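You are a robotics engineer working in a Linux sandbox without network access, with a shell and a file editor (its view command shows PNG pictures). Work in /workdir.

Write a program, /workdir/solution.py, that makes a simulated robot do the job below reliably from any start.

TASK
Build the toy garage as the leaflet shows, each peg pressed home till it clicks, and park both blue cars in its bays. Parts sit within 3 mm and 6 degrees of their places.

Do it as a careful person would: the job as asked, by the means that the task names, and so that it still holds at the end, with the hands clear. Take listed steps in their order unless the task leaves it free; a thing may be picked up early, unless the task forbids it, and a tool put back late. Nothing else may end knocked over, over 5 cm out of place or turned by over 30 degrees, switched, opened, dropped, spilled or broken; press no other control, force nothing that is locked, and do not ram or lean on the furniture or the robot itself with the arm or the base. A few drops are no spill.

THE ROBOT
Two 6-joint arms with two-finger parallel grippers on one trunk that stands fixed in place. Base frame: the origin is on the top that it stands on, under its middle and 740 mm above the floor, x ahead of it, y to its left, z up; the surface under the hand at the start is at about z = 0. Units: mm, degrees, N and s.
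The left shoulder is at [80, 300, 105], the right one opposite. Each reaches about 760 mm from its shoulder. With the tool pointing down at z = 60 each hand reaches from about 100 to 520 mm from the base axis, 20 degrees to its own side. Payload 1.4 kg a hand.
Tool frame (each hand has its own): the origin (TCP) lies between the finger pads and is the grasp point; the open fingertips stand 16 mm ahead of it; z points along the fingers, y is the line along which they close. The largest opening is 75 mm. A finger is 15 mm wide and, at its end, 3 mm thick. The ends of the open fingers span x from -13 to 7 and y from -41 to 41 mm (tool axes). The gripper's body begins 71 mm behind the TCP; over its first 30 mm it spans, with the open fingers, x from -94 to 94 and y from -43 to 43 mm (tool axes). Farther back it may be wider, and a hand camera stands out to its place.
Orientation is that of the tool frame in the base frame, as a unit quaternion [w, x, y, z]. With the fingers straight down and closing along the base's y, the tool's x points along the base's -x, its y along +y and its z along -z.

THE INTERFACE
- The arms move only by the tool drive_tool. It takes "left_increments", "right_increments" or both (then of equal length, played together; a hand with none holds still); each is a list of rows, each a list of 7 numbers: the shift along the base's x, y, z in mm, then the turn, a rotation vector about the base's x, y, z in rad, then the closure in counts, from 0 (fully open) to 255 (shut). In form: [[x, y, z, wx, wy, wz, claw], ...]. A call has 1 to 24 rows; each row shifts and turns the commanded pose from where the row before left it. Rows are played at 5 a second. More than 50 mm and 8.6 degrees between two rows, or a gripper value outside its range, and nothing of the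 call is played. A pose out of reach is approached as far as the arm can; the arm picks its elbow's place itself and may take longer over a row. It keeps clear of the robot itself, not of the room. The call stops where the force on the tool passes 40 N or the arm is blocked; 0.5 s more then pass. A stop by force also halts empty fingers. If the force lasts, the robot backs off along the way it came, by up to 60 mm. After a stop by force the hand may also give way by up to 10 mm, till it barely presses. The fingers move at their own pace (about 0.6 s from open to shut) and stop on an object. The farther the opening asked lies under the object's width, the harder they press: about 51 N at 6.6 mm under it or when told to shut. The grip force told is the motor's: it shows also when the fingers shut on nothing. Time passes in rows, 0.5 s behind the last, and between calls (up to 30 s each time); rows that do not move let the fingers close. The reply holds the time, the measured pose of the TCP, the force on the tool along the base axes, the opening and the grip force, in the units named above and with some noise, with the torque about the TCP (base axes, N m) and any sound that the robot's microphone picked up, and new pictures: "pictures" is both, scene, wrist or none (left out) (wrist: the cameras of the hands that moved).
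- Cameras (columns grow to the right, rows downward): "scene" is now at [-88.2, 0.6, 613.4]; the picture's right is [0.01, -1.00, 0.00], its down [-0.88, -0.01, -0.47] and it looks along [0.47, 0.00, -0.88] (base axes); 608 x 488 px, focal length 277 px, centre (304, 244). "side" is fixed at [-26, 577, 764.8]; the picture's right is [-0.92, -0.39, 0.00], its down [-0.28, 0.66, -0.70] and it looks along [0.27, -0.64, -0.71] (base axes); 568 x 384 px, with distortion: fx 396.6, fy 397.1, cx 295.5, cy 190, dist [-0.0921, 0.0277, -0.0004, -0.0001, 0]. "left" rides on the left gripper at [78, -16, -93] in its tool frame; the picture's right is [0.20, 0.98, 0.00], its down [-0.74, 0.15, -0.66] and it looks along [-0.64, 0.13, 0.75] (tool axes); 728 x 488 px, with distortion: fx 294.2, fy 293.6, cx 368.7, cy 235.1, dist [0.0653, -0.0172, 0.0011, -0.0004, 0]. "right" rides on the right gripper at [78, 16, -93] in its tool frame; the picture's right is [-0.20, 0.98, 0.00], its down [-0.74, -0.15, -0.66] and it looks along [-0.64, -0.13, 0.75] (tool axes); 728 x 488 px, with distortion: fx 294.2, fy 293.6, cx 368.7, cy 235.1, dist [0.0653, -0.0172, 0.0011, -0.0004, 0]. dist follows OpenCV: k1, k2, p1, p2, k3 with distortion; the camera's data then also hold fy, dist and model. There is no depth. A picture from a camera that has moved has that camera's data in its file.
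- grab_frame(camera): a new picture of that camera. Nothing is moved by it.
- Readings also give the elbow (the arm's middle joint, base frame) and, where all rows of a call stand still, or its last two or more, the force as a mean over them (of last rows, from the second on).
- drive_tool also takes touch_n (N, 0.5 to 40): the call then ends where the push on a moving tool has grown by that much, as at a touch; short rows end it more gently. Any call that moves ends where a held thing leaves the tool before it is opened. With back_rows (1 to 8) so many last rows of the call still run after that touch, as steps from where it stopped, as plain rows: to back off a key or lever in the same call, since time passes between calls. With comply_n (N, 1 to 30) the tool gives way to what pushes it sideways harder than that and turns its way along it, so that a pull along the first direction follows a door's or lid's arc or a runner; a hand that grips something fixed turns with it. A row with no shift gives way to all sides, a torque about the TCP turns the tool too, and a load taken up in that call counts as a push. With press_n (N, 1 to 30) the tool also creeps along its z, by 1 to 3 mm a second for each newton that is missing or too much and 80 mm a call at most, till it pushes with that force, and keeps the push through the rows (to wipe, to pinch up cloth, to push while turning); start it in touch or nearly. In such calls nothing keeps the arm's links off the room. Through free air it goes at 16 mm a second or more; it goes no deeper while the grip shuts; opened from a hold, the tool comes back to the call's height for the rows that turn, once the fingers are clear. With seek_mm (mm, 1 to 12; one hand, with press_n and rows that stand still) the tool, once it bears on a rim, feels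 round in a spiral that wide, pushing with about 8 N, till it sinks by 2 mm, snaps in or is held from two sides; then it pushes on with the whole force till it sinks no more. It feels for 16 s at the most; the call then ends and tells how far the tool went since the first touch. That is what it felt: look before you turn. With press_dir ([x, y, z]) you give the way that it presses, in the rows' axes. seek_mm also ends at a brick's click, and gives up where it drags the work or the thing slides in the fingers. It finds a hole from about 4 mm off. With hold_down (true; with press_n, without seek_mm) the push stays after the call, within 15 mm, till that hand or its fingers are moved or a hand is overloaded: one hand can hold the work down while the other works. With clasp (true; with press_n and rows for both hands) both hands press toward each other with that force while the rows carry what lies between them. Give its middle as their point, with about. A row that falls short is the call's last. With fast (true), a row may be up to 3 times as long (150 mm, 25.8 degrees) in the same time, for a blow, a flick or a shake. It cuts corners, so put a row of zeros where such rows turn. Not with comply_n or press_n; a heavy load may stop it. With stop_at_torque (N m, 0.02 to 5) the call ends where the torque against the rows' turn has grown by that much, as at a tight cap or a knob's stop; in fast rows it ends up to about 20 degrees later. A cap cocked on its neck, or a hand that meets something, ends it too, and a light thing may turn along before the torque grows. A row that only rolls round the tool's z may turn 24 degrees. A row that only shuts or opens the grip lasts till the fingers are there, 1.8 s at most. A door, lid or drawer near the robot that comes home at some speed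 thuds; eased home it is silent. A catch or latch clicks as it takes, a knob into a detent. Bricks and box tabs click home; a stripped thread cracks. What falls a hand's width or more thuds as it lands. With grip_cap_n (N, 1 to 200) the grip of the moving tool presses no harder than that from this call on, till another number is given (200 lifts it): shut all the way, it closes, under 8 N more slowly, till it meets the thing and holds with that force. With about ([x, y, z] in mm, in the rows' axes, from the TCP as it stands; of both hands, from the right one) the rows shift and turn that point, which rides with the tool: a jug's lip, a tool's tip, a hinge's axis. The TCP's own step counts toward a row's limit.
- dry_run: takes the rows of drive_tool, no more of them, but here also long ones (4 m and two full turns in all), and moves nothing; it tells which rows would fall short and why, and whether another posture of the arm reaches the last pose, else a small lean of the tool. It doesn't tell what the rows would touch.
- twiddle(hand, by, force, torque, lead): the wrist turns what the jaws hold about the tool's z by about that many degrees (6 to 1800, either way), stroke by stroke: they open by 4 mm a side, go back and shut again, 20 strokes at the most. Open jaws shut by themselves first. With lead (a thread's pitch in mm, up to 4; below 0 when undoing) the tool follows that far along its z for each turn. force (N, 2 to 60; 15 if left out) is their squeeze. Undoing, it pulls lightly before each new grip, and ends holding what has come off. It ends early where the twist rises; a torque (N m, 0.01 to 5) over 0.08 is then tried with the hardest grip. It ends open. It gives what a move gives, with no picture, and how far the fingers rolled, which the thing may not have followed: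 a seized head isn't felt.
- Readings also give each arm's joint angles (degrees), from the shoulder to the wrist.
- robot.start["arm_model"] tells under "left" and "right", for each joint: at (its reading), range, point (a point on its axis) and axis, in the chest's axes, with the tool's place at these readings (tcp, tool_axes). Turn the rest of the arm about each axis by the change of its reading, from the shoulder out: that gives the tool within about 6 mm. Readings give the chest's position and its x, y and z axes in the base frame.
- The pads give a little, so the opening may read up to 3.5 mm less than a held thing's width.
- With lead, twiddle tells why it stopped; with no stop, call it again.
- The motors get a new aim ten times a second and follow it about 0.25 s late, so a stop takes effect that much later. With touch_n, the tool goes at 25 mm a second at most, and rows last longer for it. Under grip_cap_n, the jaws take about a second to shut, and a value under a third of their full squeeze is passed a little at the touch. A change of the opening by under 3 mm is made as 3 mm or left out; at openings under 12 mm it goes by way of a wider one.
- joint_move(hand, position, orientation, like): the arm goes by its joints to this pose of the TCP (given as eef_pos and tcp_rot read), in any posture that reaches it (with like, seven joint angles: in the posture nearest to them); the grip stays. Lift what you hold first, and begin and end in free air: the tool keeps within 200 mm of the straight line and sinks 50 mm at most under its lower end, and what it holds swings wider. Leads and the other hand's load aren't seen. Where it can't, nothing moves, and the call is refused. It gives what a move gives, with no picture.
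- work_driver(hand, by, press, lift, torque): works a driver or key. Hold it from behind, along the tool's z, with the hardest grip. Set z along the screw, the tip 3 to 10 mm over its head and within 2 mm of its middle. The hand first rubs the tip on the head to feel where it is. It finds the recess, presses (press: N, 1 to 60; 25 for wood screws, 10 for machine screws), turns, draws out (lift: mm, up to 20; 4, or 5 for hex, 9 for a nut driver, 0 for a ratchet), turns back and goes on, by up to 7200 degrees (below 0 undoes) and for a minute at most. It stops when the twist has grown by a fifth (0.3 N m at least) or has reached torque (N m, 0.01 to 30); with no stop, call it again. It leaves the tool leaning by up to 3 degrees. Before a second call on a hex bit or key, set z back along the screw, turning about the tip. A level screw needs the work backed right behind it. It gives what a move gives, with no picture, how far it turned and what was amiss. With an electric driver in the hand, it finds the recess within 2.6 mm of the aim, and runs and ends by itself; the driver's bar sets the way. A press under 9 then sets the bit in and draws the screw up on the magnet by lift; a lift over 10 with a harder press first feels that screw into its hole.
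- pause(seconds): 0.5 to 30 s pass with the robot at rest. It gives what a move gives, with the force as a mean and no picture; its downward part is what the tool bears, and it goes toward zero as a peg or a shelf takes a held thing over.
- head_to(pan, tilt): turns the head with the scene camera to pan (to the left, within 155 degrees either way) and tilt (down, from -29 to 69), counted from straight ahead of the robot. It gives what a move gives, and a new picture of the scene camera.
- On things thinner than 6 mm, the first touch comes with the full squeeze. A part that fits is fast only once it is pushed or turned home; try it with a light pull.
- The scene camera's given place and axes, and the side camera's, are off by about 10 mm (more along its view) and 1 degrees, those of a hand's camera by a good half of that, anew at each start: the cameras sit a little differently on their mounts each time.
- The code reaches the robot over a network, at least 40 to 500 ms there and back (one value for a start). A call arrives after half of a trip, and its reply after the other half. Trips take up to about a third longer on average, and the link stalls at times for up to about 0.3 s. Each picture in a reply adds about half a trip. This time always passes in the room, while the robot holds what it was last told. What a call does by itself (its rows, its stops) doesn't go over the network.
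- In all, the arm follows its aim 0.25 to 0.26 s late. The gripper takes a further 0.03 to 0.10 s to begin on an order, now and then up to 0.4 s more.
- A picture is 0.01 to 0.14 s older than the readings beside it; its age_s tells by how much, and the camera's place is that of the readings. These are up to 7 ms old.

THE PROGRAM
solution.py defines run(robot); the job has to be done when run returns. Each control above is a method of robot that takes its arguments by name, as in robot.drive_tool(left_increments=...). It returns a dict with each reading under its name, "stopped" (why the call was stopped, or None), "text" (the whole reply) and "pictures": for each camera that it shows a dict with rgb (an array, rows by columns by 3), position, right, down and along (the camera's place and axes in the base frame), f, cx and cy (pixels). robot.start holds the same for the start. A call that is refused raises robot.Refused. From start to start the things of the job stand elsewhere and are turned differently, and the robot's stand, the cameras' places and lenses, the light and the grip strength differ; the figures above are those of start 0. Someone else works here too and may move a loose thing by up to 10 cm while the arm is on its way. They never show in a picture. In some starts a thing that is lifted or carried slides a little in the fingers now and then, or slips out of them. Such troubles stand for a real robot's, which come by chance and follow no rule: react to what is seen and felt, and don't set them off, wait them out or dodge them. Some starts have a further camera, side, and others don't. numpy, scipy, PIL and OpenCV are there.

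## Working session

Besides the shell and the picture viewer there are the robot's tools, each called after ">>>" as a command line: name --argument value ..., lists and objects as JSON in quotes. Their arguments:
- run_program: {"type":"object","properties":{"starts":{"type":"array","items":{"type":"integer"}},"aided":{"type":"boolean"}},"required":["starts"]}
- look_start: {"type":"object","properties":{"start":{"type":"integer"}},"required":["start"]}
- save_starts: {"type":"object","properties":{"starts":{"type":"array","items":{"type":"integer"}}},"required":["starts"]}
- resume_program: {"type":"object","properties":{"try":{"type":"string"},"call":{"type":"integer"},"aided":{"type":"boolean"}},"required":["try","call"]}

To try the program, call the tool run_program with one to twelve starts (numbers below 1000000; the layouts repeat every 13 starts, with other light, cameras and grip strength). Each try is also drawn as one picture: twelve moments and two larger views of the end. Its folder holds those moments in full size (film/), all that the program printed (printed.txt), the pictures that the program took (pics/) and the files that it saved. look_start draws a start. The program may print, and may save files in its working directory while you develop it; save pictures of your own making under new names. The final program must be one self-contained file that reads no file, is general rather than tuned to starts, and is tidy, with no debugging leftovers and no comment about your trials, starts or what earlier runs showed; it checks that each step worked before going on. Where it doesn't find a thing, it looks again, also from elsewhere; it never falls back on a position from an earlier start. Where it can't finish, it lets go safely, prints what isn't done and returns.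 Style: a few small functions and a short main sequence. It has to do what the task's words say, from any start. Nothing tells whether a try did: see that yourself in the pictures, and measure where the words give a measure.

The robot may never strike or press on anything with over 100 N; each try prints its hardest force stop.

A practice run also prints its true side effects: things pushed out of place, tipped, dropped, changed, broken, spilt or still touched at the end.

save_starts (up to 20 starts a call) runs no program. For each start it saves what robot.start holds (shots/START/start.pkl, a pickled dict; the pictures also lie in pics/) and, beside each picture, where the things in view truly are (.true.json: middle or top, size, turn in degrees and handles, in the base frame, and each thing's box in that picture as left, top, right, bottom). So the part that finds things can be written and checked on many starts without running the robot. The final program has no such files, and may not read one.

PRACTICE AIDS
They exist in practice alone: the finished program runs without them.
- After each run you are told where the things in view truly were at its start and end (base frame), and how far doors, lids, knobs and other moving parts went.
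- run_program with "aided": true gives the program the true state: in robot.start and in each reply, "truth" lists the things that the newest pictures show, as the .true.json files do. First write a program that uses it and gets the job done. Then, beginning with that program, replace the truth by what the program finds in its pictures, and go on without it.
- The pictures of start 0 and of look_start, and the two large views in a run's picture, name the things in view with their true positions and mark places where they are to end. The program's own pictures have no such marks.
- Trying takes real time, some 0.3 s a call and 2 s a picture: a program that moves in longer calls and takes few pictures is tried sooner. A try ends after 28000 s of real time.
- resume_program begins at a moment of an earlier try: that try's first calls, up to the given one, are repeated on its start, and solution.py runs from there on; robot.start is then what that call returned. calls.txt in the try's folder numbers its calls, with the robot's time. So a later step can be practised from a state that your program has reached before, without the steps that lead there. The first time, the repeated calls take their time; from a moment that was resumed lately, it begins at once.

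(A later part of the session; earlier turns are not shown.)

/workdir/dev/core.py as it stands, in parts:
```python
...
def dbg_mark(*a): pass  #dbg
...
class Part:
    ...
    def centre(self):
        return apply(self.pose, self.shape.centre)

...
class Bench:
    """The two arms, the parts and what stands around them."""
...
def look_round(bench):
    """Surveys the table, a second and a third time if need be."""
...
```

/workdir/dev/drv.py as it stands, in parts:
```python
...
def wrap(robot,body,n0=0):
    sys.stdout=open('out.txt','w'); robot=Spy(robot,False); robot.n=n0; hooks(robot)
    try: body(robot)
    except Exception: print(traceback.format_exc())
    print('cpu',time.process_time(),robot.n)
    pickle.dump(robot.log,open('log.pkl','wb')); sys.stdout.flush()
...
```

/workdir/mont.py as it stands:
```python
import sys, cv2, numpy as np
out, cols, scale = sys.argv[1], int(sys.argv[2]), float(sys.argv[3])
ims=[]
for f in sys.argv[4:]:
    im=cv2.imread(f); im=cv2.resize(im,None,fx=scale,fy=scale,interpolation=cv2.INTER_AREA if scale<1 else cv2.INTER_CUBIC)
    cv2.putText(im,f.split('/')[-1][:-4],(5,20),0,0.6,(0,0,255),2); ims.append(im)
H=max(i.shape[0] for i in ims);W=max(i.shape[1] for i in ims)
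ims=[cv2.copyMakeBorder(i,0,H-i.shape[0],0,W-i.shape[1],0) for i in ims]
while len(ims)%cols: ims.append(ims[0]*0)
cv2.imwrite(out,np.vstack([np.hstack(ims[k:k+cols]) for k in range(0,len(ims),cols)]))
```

View /workdir/tmp/m.png

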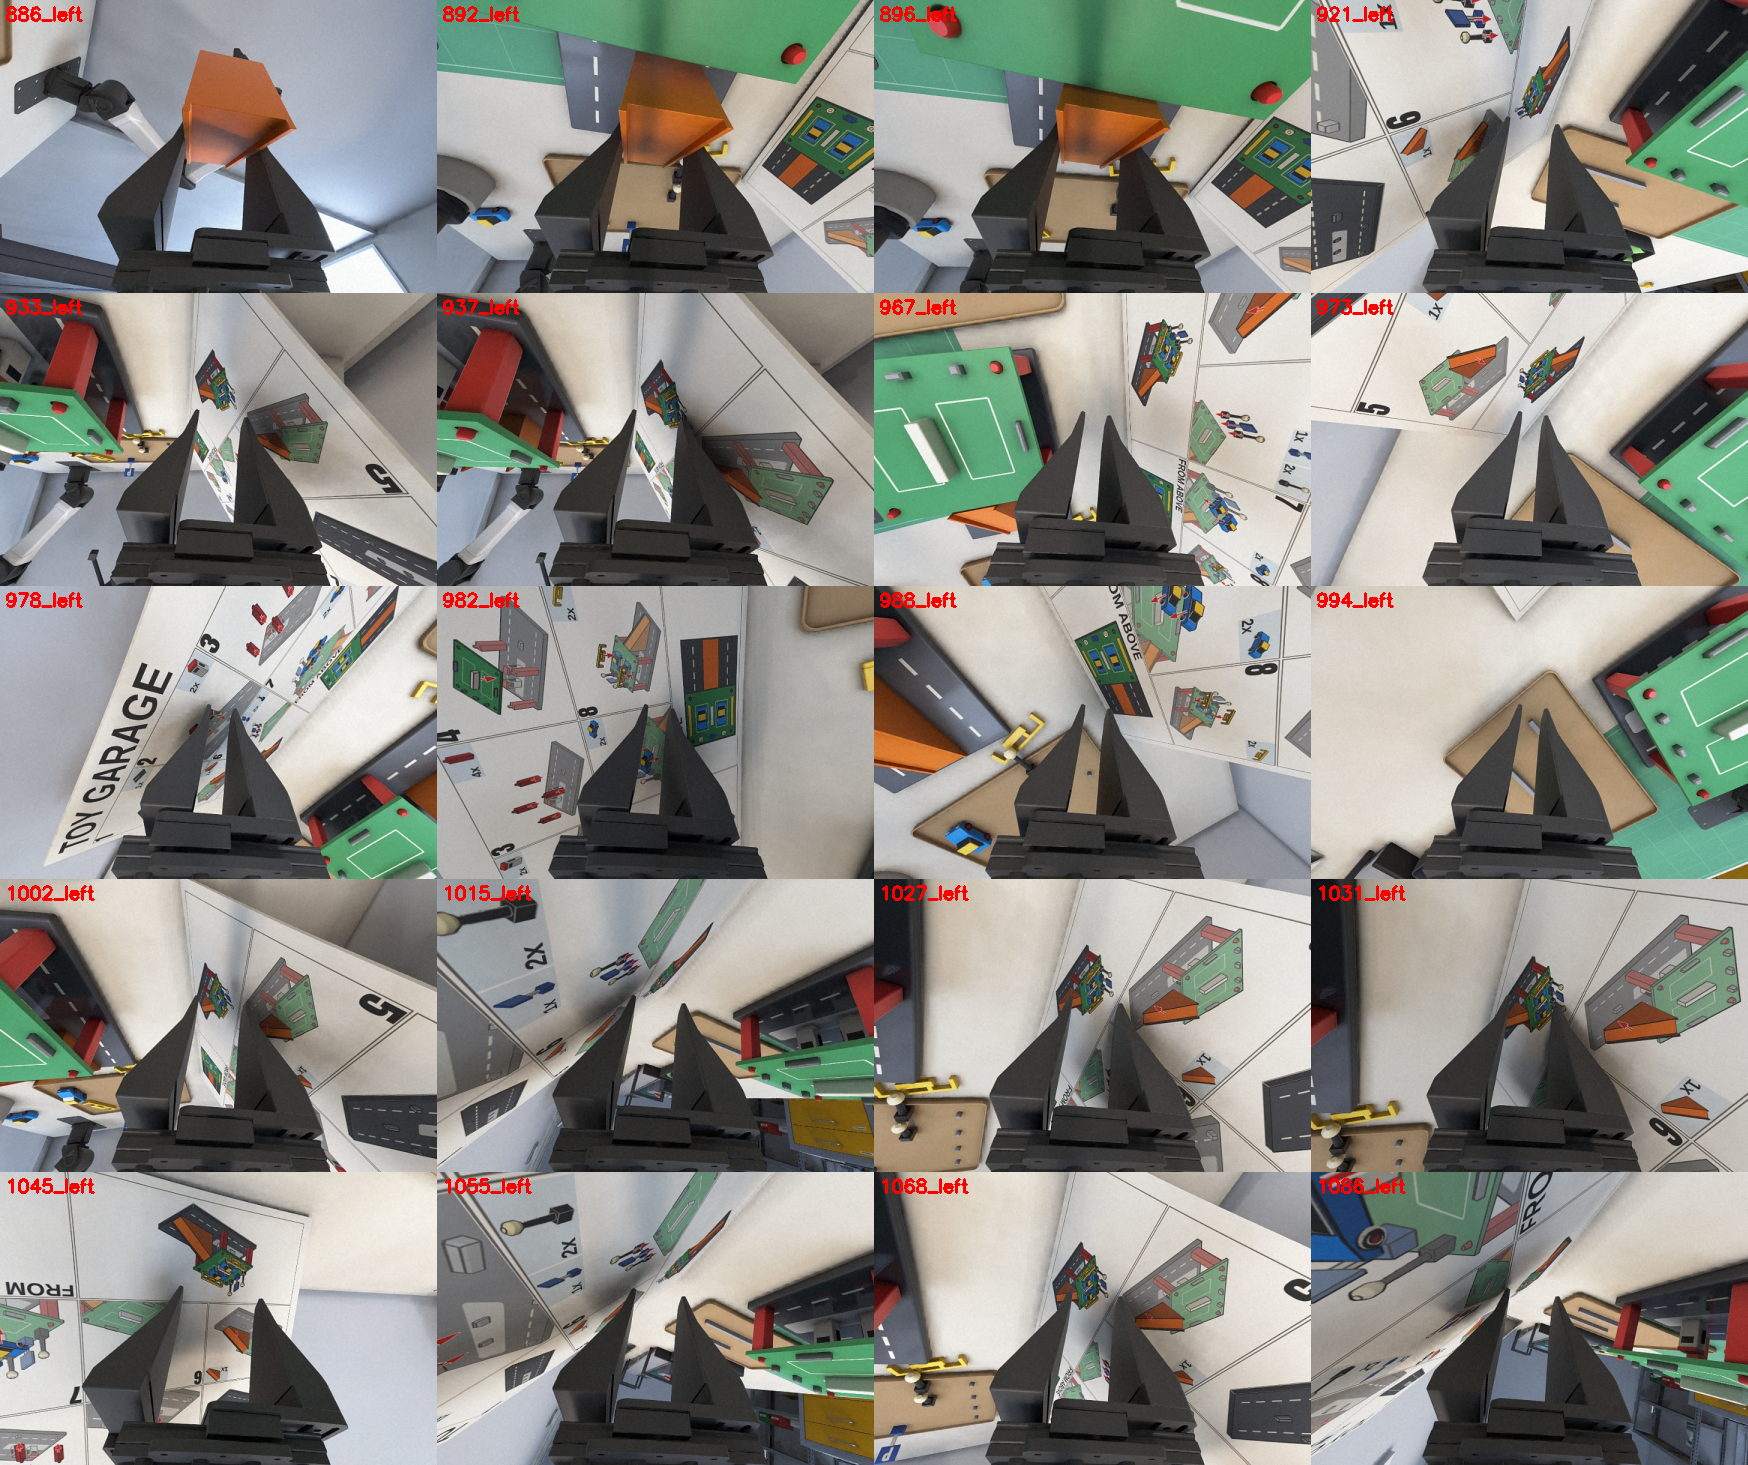

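```bash
cd /workdir; cat src/e_find.py; cat dev/y6.py; cat > solution.py <<'E'
import sys; sys.path.insert(0,'/workdir/dev')
from drv import *
def body(robot):
    b=Bench(robot); look_round(b); core.dbg_mark(b,'x')
    for p in b.parts: print(p.shape.name,p.centre.round(),np.round(getattr(p,'quality',0),2))
def run(robot): wrap(robot,body)
E
```

```text
# ---------------------------------------------------------------- finding parts

def overlap(view, shape, poses, count, margin):
    """For poses in the camera's axes: how well the outline borders on its colours, and how much of it is in view."""
    rot, place = poses[:, :3, :3], poses[:, None, :3, 3]
    middle = apply(poses, shape.centre)
    sight = -(middle[:, None] @ rot)[:, 0]
    k = shape.outlines[(sight @ SIGHTS.T).argmax(1), :count]
    across = np.cross(shape.along[k], unit(sight)[:, None])
    across /= np.copysign(np.maximum(norm(across), 0.2), (across * shape.outward[k]).sum(-1))[..., None]
    points, across = (v @ np.swapaxes(rot, 1, 2) for v in (shape.points[k], across))
    margin = np.maximum(margin, 1.6 * middle[:, Z:] / view.focal[0])
    inner = view.index(points + place - across * np.minimum(margin, shape.depth[k])[..., None])
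    outer = view.index(points + place + across * margin[..., None])
    fit = view.colours[(shape.colour[k], *inner)] / 255 * (1 - view.colours[(shape.colour[k], *outer)] / 400)
    weight = (view.free[inner] > middle[:, Z:]) * (200 / np.maximum(norm(middle), 200)[:, None]) ** 2 / count
    return np.array([(fit * weight).sum(1), weight.sum(1)])


def match(views, shape, poses, count, margin):
    """How well the shape fits the views in each of these poses (0 to 1)."""
    sums, keys = np.zeros((2, len(poses))), apply(poses, shape.key)
    for view in views:
        k = np.flatnonzero(view.covers(keys) if count < 50 else np.ones(len(poses)))
        for some in np.array_split(k, len(k) * count // 60000 + 1) if len(k) else ():
            sums[:, some] += overlap(view, shape, inv(view.pose) @ poses[some], count, margin)
    return sums[0] / (sums[1] + 0.02)


def coverage(views, part):
    """How well the part's main colour fills its silhouette without spilling over it (0 to 1)."""
    both, either = 0, 1
    for view in views:
        pose, inside = view.sees(part), np.zeros(view.free.shape, np.uint8)
        for corners in part.shape.tinted:
            pixels = np.clip(view.pixel(apply(pose, corners)), -3000, 3000)
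            cv2.fillConvexPoly(inside, cv2.convexHull(np.int32(pixels.round())), 1)
        depth = apply(pose, part.shape.centre)[Z]
        near = cv2.distanceTransform(1 - inside, cv2.DIST_L2, 3) * depth < 0.3 * part.shape.radius * view.focal[0]
        near &= view.free > depth
        tint, inside = view.colours[part.shape.tint][near] / 255, inside[near]
        both, either = both + tint @ inside, either + np.maximum(tint, inside).sum()
    return both / either


def copies(views):
    return [copy.copy(view) for view in views]


def facing(views, part, most=4):
    """The views that show the part best."""
    points = apply(part.pose, part.shape.points[:40])
    merits = [view.shows(points).mean() / norm(view.pose[:3, 3] - part.centre) ** 2 for view in views]
    return [views[k] for k in np.argsort(merits)[::-1][:most] if merits[k] > 0.1 * max(merits)]


def climb(score, spread, margins, count=120):
    """The twist of about that spread with the best score(twists as poses, margin), by ever narrower sampling."""
    rng, mean, scatter = np.random.default_rng(0), np.zeros(6), np.diag(np.square(spread))
    for margin in margins:
        tries = rng.multivariate_normal(mean, scatter, count)
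        tries[0] = mean
        best = tries[np.argsort(-score(twist(tries), margin))[:count // 8]]
        mean, scatter = best.mean(0), 0.25 * scatter + 0.75 * np.cov(best.T)
    return mean


def align(view, parts, spread):
    """Corrects a view's pose roughly, by the parts that it shows. Returns how well they fit then."""
    pivot = shift(*np.mean([part.centre for part in parts], 0))

    def score(moves, margin):
        fit, seen = sum(overlap(view, p.shape, inv(pivot @ moves @ inv(pivot) @ view.pose) @ p.pose, 160 // len(parts),
                                margin) * p.shape.radius for p in parts)
        return fit / (seen + 3)

    move = twist(climb(score, spread, np.geomspace(max(spread[X], 2), 1.5, 14), 320))
    fit = score(move[None], 1.5)[0]
    slack = inv(view.arm.frames(view.q)[-1]) @ pivot @ move @ inv(pivot) @ view.tool
    view.place(np.r_[slack[:3, 3], rotvec(slack)])
    return fit


def snap(views, part, spread, margin, effort=1):
    """A copy of the part, moved roughly onto its colours in the views, with how well it fits there."""
    views, pivot = facing(views, part), shift(*part.centre)
    local = inv(pivot) @ part.pose
    move = climb(lambda moves, width: match(views, part.shape, pivot @ moves @ local, 80, width),
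                 spread, np.geomspace(margin, 1.2, 7 * effort), 56 * effort ** 2)
    pose = pivot @ twist(move) @ local
    return match(views, part.shape, pose[None], 160, 1.2)[0], Part(part.shape, pose)


def guesses(views, part, spread):
    """A few unlike places near a part's present one, where it fits its colours best."""
    pivot, frame = shift(*apply(part.place, part.shape.centre)), part.pose @ inv(part.place)
    moves = np.random.default_rng(0).normal(size=(2500, 6)) * 2 * spread * (spread >= 3)
    places = pivot @ twist(moves) @ inv(pivot) @ part.place
    for count, margin in ((50, 2), (160, 1.2)):
        places = places[np.argsort(-match(views, part.shape, frame @ places, count, margin))[:300]]
    for _ in range(3):
        if len(places):
            yield places[0]
            places = places[distance_between(part.shape, places[0], places) > 5]


def refit(views, part, place, doubts, others, reaches):
    """A copy of the part, fitted from that place on, with how much of its edges is found and how much was sought."""
    trial = copy.copy(part)
    trial.place = place
    adjust(copies(views), {trial: doubts}, others, reaches, slack=FIXED)
    return trial, *sum(Sighting(view, trial, others, 2).closeness for view in views)


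CAR_INSIDE = np.array([p for p in np.mgrid[-30:31:4, -10:11:5, 7:24:4].reshape(3, -1).T if CAR.solids.distance(p) < -1])
CAR_FLIPS = [EYE, *shift([0, 10]) @ turn(Z, 180), shift(0, 0, 21) @ turn(X, 180), shift(0, 0, 21) @ turn(Y, 180)]


def livery(views, car):
    """How well a car's roof, windows and body show where they should (0 to 1)."""
    agreeing, seen = 0, 10
    for view in views:
        pose = view.sees(car)
        points, colours = apply(pose, CAR_INSIDE), CAR.tints[CAR.solids.entries(CAR_INSIDE, inv(pose)[:3, 3]).argmin(1)]
        shown = view.free[view.index(points)] > abs(points[:, Z])
        agreeing, seen = agreeing + view.colours[(colours, *view.index(points))] / 255 @ shown, seen + shown.sum()
    return agreeing / seen


def mistaken(views, car, others):
    """Whether a car clearly fits better back to front or on its roof, which leave its outline nearly as it is."""
    fits = [refit(views, car, car.place @ flip, np.repeat([2.5, 1], 3), others, (5, 3, 2)) for flip in CAR_FLIPS]
    merits = [found / max(sought, 25) + livery(views, trial) for trial, found, sought in fits]
    dbg('      flips', np.round(merits, 2))  #dbg
    return max(merits) > merits[0] + 0.12


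def track(views, part, doubts, spread, others):
    """Fits a part where it was, or nearby if it clearly fits better there. Returns how well it fits (0 to 1)."""
    others, fits = [other for other in others if other is not part], []
    for place, reaches in [(part.place, (3, 2, 2)), (part.place, (8, 5, 3, 2)),
                           *[(place, (6, 4, 2, 2)) for place in guesses(views, part, spread)]]:
        trial, found, sought = refit(views, part, place, spread if fits else doubts, others, reaches)
        fits.append((found / max(sought, 25) - 0.07 * bool(fits), found / sought if sought > 12 else 1, trial.place))
    dbg('      track', part.shape.name, np.round([f[0] for f in fits], 2), six(max(fits, key=lambda fit: fit[0])[2] @ inv(part.place)))  #dbg
    _, fit, part.place = max(fits, key=first)
    return 0 if part.shape is CAR and mistaken(views, part, others) else fit


def votes(views, colour, points):
    """How many views show that colour at each of the points, and how many show it at all."""
    tinted, seen = np.zeros(len(points)), np.full(len(points), 0.1)
    for view in views:
        shown = view.covers(points)
        tinted += view.colours[colour][view.index(apply(inv(view.pose), points))] / 255 * shown
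        seen += shown
    return tinted, seen


def candidates(views, shape, low, high, floor, taken=(), most=6):
    """The likeliest parts of a kind at that height between two corners (x, y), so many for each way it can rest."""
    step, found = max(2.5, shape.radius / 14), []
    cells = np.mgrid[low[X]:high[X]:step, low[Y]:high[Y]:step, floor:floor + 1].reshape(3, -1).T
    for rest in shape.rests:
        keys = cells + apply(rest, shape.key)
        tinted, seen = votes(views, shape.tint, keys)
        k = np.flatnonzero(tinted / seen > 0.5)
        for part in taken:
            k = k[part.shape.solids.distance(apply(inv(part.pose), keys[k])) > 2]
        k = k[np.argsort(-(tinted / (seen + 1))[k])[:2500]]
        upright = abs(rest[Z, Z]) > 0.999
        yaws = np.arange(0, 360 / (len(shape.turns) if upright else 1), np.clip(350 / shape.radius, 4, 12))
        poses = (shift(*cells[k].T)[:, None] @ turn(Z, yaws) @ rest).reshape(-1, 4, 4)
        for count, kept in ((10, 3000), (40, 500)):
            poses = poses[np.argsort(-match(views, shape, poses, count, step))[:kept]] if len(poses) else poses
        for _ in range(most):
            if len(poses):
                found.append(snap(views, Part(shape, poses[0]), [step, step, step * 0.7, 0, 0, 5], step))
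                poses = poses[distance_between(shape, poses[0], poses) > 3 * step + 2]
    return sorted(found, key=first, reverse=True)


def leaning(views, found):
    """Other poses for parts that were found lying flat: after a fall they may lean on an edge."""
    others = []
    for count, scale in ((None, 1), (4, 0.5)):
        for score, part in sorted(found + others, key=first, reverse=True)[:count]:
            if score > 0.15:
                reach = scale * part.shape.radius / 8
                others.append(snap(views, part, np.r_[[reach] * 3, scale * np.array([15, 15, 10])], 1.15 * reach, 2))
    return others


def right_way_round(views, part):
    """Turns a plate that looks nearly alike both ways so that its pegs and paint lie where the views show them."""
    def agreement(pose):
        total, spots = 0, apply(pose, part.shape.middles)
        for view in views:
            shades = view.colours[(slice(None), *view.index(apply(inv(view.pose), spots)))] / 255
            shades[GREY] = 1 - shades[part.shape.tint]
            total += ((shades[part.shape.tints, range(len(spots))] - 0.5) * view.shows(spots) * part.shape.stakes).sum()
        return total

    part.place = max(part.place, part.place @ turn(Z, 180), key=agreement)


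def distance_between(shape, pose, others):
    """How far a corner of the part moves at most from the pose to the others, as far as one can tell."""
    return np.min([norm(apply(others, shape.box) - apply(pose @ same, shape.box)).max(-1) for same in shape.turns], 0)


from drv import *
core.dbg=lambda *a:None
for d in sys.argv[1:]:
    bench,views,log=survey_views(d); old=[p for p in bench.parts if p.shape not in TRAYS]; bench.parts=[bench.base]
    low, high = np.array([-60, bench.middle - 520]), np.array([520, bench.middle + 480]); t=time.time()
    for shape in missing(bench): spot(bench, views, shape, low, high, [14 if shape is DECK else 2])
    out=[]
    for p in bench.parts[1:]:
        e=min(distance_between(p.shape,p.pose,o.pose[None])[0] for o in old if o.shape is p.shape)
        out.append(f'{p.shape.name[:3]}{p.quality[4]*100:.0f}'+(f'(!{e:.0f})' if e>4 else ''))
    print(d,' '.join(out),[s.name for s in missing(bench)],round(time.time()-t),flush=True)
```

>>> run_program --starts '[136]' --aided true

```text
start 136: the program ran to its end; ended at 172 s after 102 calls; force stops 0; side effects: none; picture: runs/043_start136/film.png
truly, at the start (base frame, mm): garage base middle [297.0, 262.0, 12.0], turned -95.0 degrees; parking deck middle [354.0, 547.0, 25.0], turned -7.0 degrees; mini coupe middle [190.0, 0.0, 17.0], turned -90.0 degrees; mini coupe middle [0.0, -114.0, 13.0], turned 8.0 degrees; fuel pump middle [266.0, 52.0, 12.0], turned -81.0 degrees; fuel pump middle [350.0, -142.0, 27.0], turned -90.0 degrees; pillar middle [415.0, 32.0, 45.0], turned -90.0 degrees; pillar middle [415.0, -26.0, 45.0], turned -90.0 degrees; pillar middle [415.0, -84.0, 45.0], turned -90.0 degrees; pillar middle [415.0, -142.0, 45.0], turned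 -90.0 degrees; garage ramp middle [198.0, 586.0, 28.0], turned -87.0 degrees; lamp post middle [350.0, 32.0, 38.0], turned -90.0 degrees; lamp post middle [350.0, -26.0, 38.0], turned -90.0 degrees; parking sign middle [280.0, -142.0, 36.0], turned -90.0 degrees; railing middle [367.0, 101.0, 5.0], turned 14.0 degrees; railing middle [202.0, -107.0, 9.0], turned 114.0 degrees
truly, at the end (base frame, mm): garage base middle [297.0, 262.0, 12.0], turned -95.0 degrees; parking deck middle [354.0, 547.0, 25.0], turned -7.0 degrees; mini coupe middle [190.0, 0.0, 17.0], turned -90.0 degrees; mini coupe middle [0.0, -114.0, 13.0], turned 8.0 degrees; fuel pump middle [266.0, 52.0, 12.0], turned -81.0 degrees; fuel pump middle [350.0, -142.0, 27.0], turned -90.0 degrees; pillar middle [415.0, 32.0, 45.0], turned -90.0 degrees; pillar middle [415.0, -26.0, 45.0], turned -90.0 degrees; pillar middle [415.0, -84.0, 45.0], turned -90.0 degrees; pillar middle [415.0, -142.0, 45.0], turned -90.0 degrees; garage ramp middle [198.0, 586.0, 28.0], turned -87.0 degrees; lamp post middle [350.0, 32.0, 38.0], turned -90.0 degrees; lamp post middle [350.0, -26.0, 38.0], turned -90.0 degrees; parking sign middle [280.0, -142.0, 36.0], turned -90.0 degrees; railing middle [367.0, 101.0, 5.0], turned 14.0 degrees; railing middle [202.0, -107.0, 9.0], turned 114.0 degrees
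```

```bash
cd /workdir; cat runs/043_start136/out.txt | cut -c1-200; python mont.py tmp/m.png 5 0.5 $(ls runs/043_start136/pics/*.png | sort -t/ -k4 -n | grep -v 000_)
```

```text
  search [  -4.26 -116.15   16.96] 1 {'car': 1} 1
  tray [ 296.92  -53.99   -0.     -0.     -0.02 -179.67] [0.83 0.86 0.83 0.86 0.74 0.63 0.74 0.63]
  tray [283.73 543.07   0.    -0.01   0.01 178.26] [0.49 0.72 0.51 0.67 0.58 0.76 0.57 0.72]
== checkpoint 102 x cpu 31 clock 171.8
base [291. 265.  12.] 0
deck [348. 551.  25.] [3.32 0.78 0.84 4.   0.85]
ramp [191. 589.  28.] [3.61 0.75 0.99 3.   0.94]
pillar [412. -83.  45.] [3.49 0.73 0.95 2.   0.9 ]
pillar [ 412. -142.   45.] [3.48 0.77 0.89 2.   0.91]
pillar [412.  34.  45.] [3.17 0.65 0.91 3.   0.81]
pillar [412. -24.  45.] [2.9  0.6  0.88 2.   0.71]
car [185.   1.  17.] [3.91 0.51 0.85 4.   0.6 ]
sign [ 276. -142.   36.] [2.92 0.65 1.   3.   0.64]
railing [363. 104.   5.] [2.97 0.62 0.95 4.   0.7 ]
railing [ 197. -107.    8.] [2.78 0.59 0.87 3.   0.66]
pump [ 347. -142.   27.] [3.21 0.51 0.95 3.   0.88]
pump [261.  54.  12.] [2.67 0.74 0.9  4.   0.52]
lamp [346.  34.  38.] [2.9  0.64 0.96 4.   0.65]
lamp [346. -24.  38.] [2.9  0.65 0.92 4.   0.66]
car [  -4. -116.   17.] [3.58 0.38 0.9  2.   0.55]
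tray [297. -54.   5.] 0
tray [284. 543.   5.] 0
cpu 30.95146562 102
```

View /workdir/tmp/m.png

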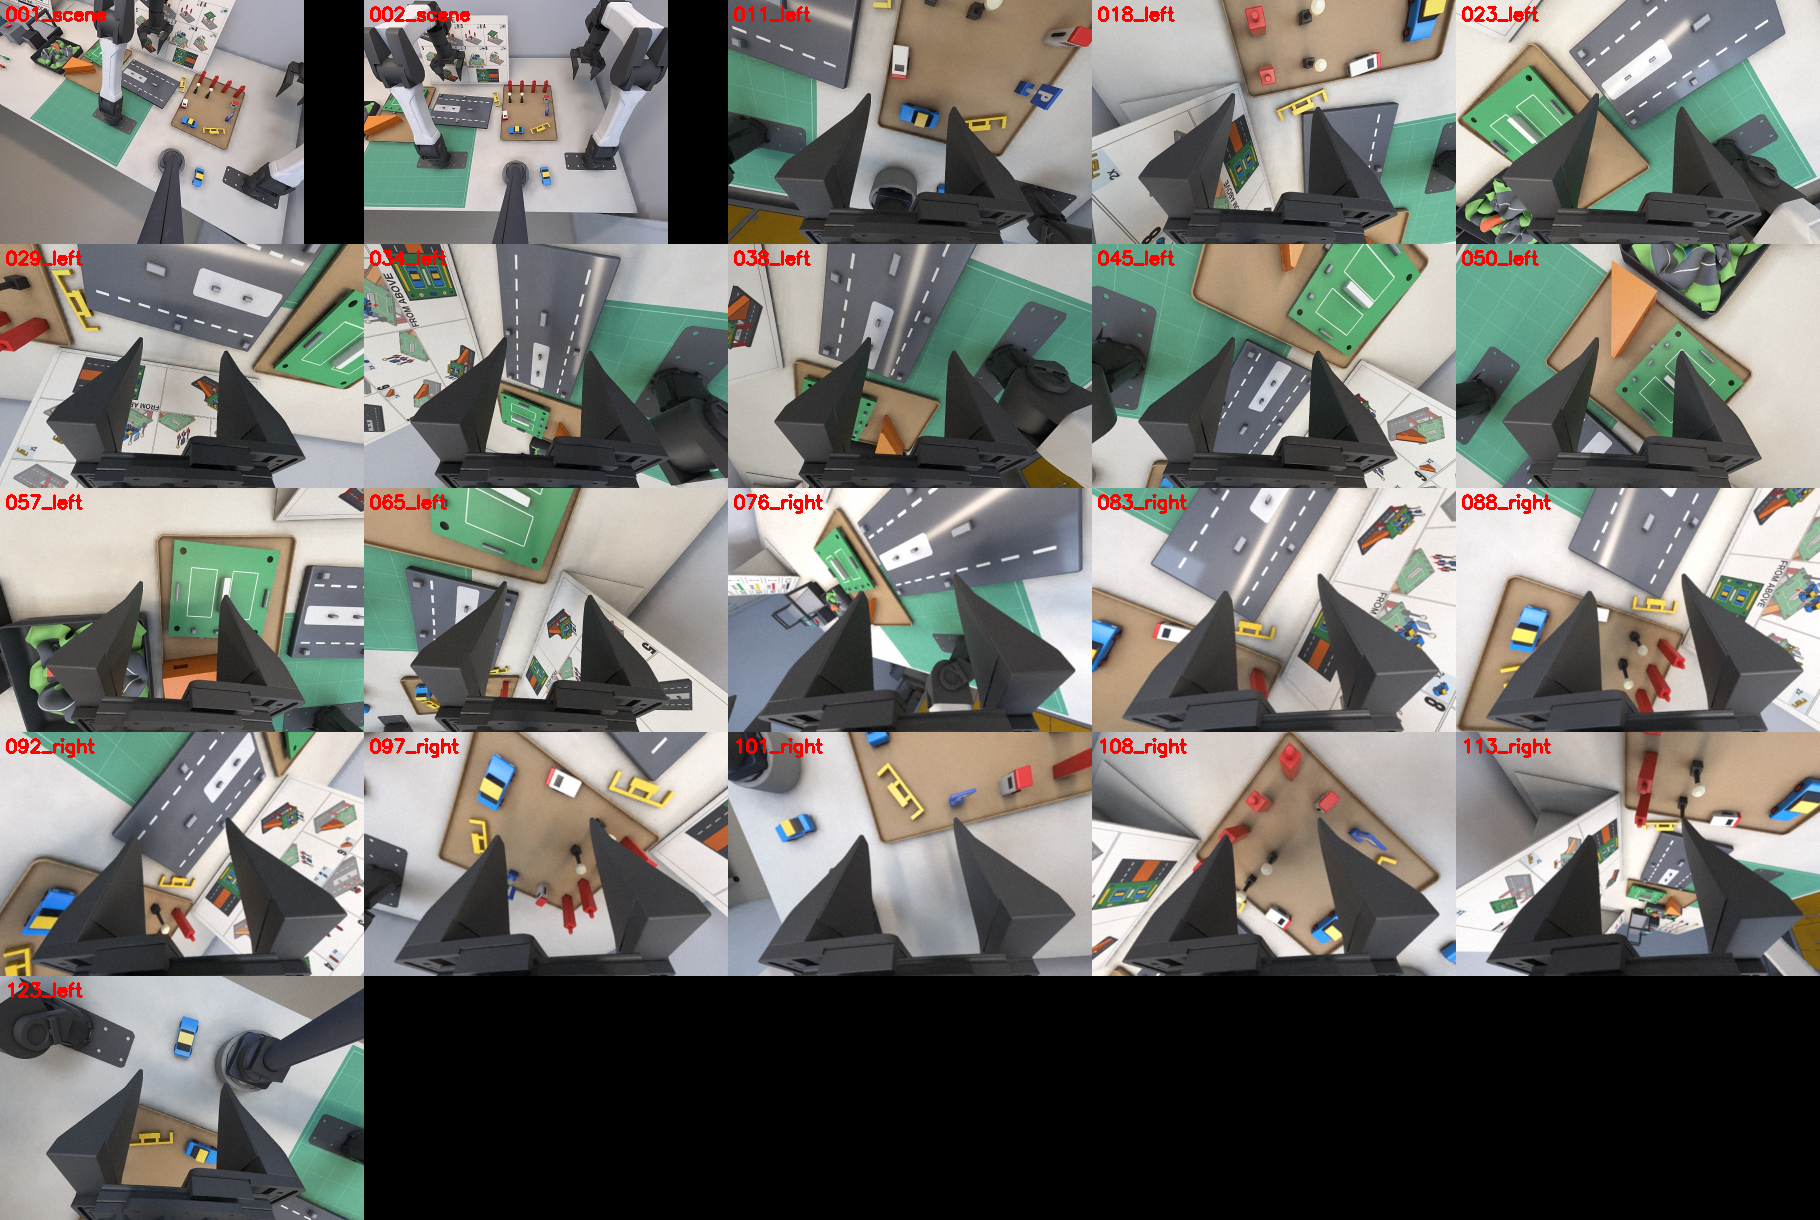

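```bash
cd /workdir; python mont.py tmp/m.png 6 0.42 $(ls runs/042_start136/pics/*.png | sort -t/ -k4 -n | grep -v 000_ | head -42); grep -n "head_to\|grab_frame" runs/042_start136/calls.txt
```

```text
1:1 0.1 s grab_frame
2:2 1.9 s head_to
3:3 3.8 s head_to
4:4 6.1 s head_to
```

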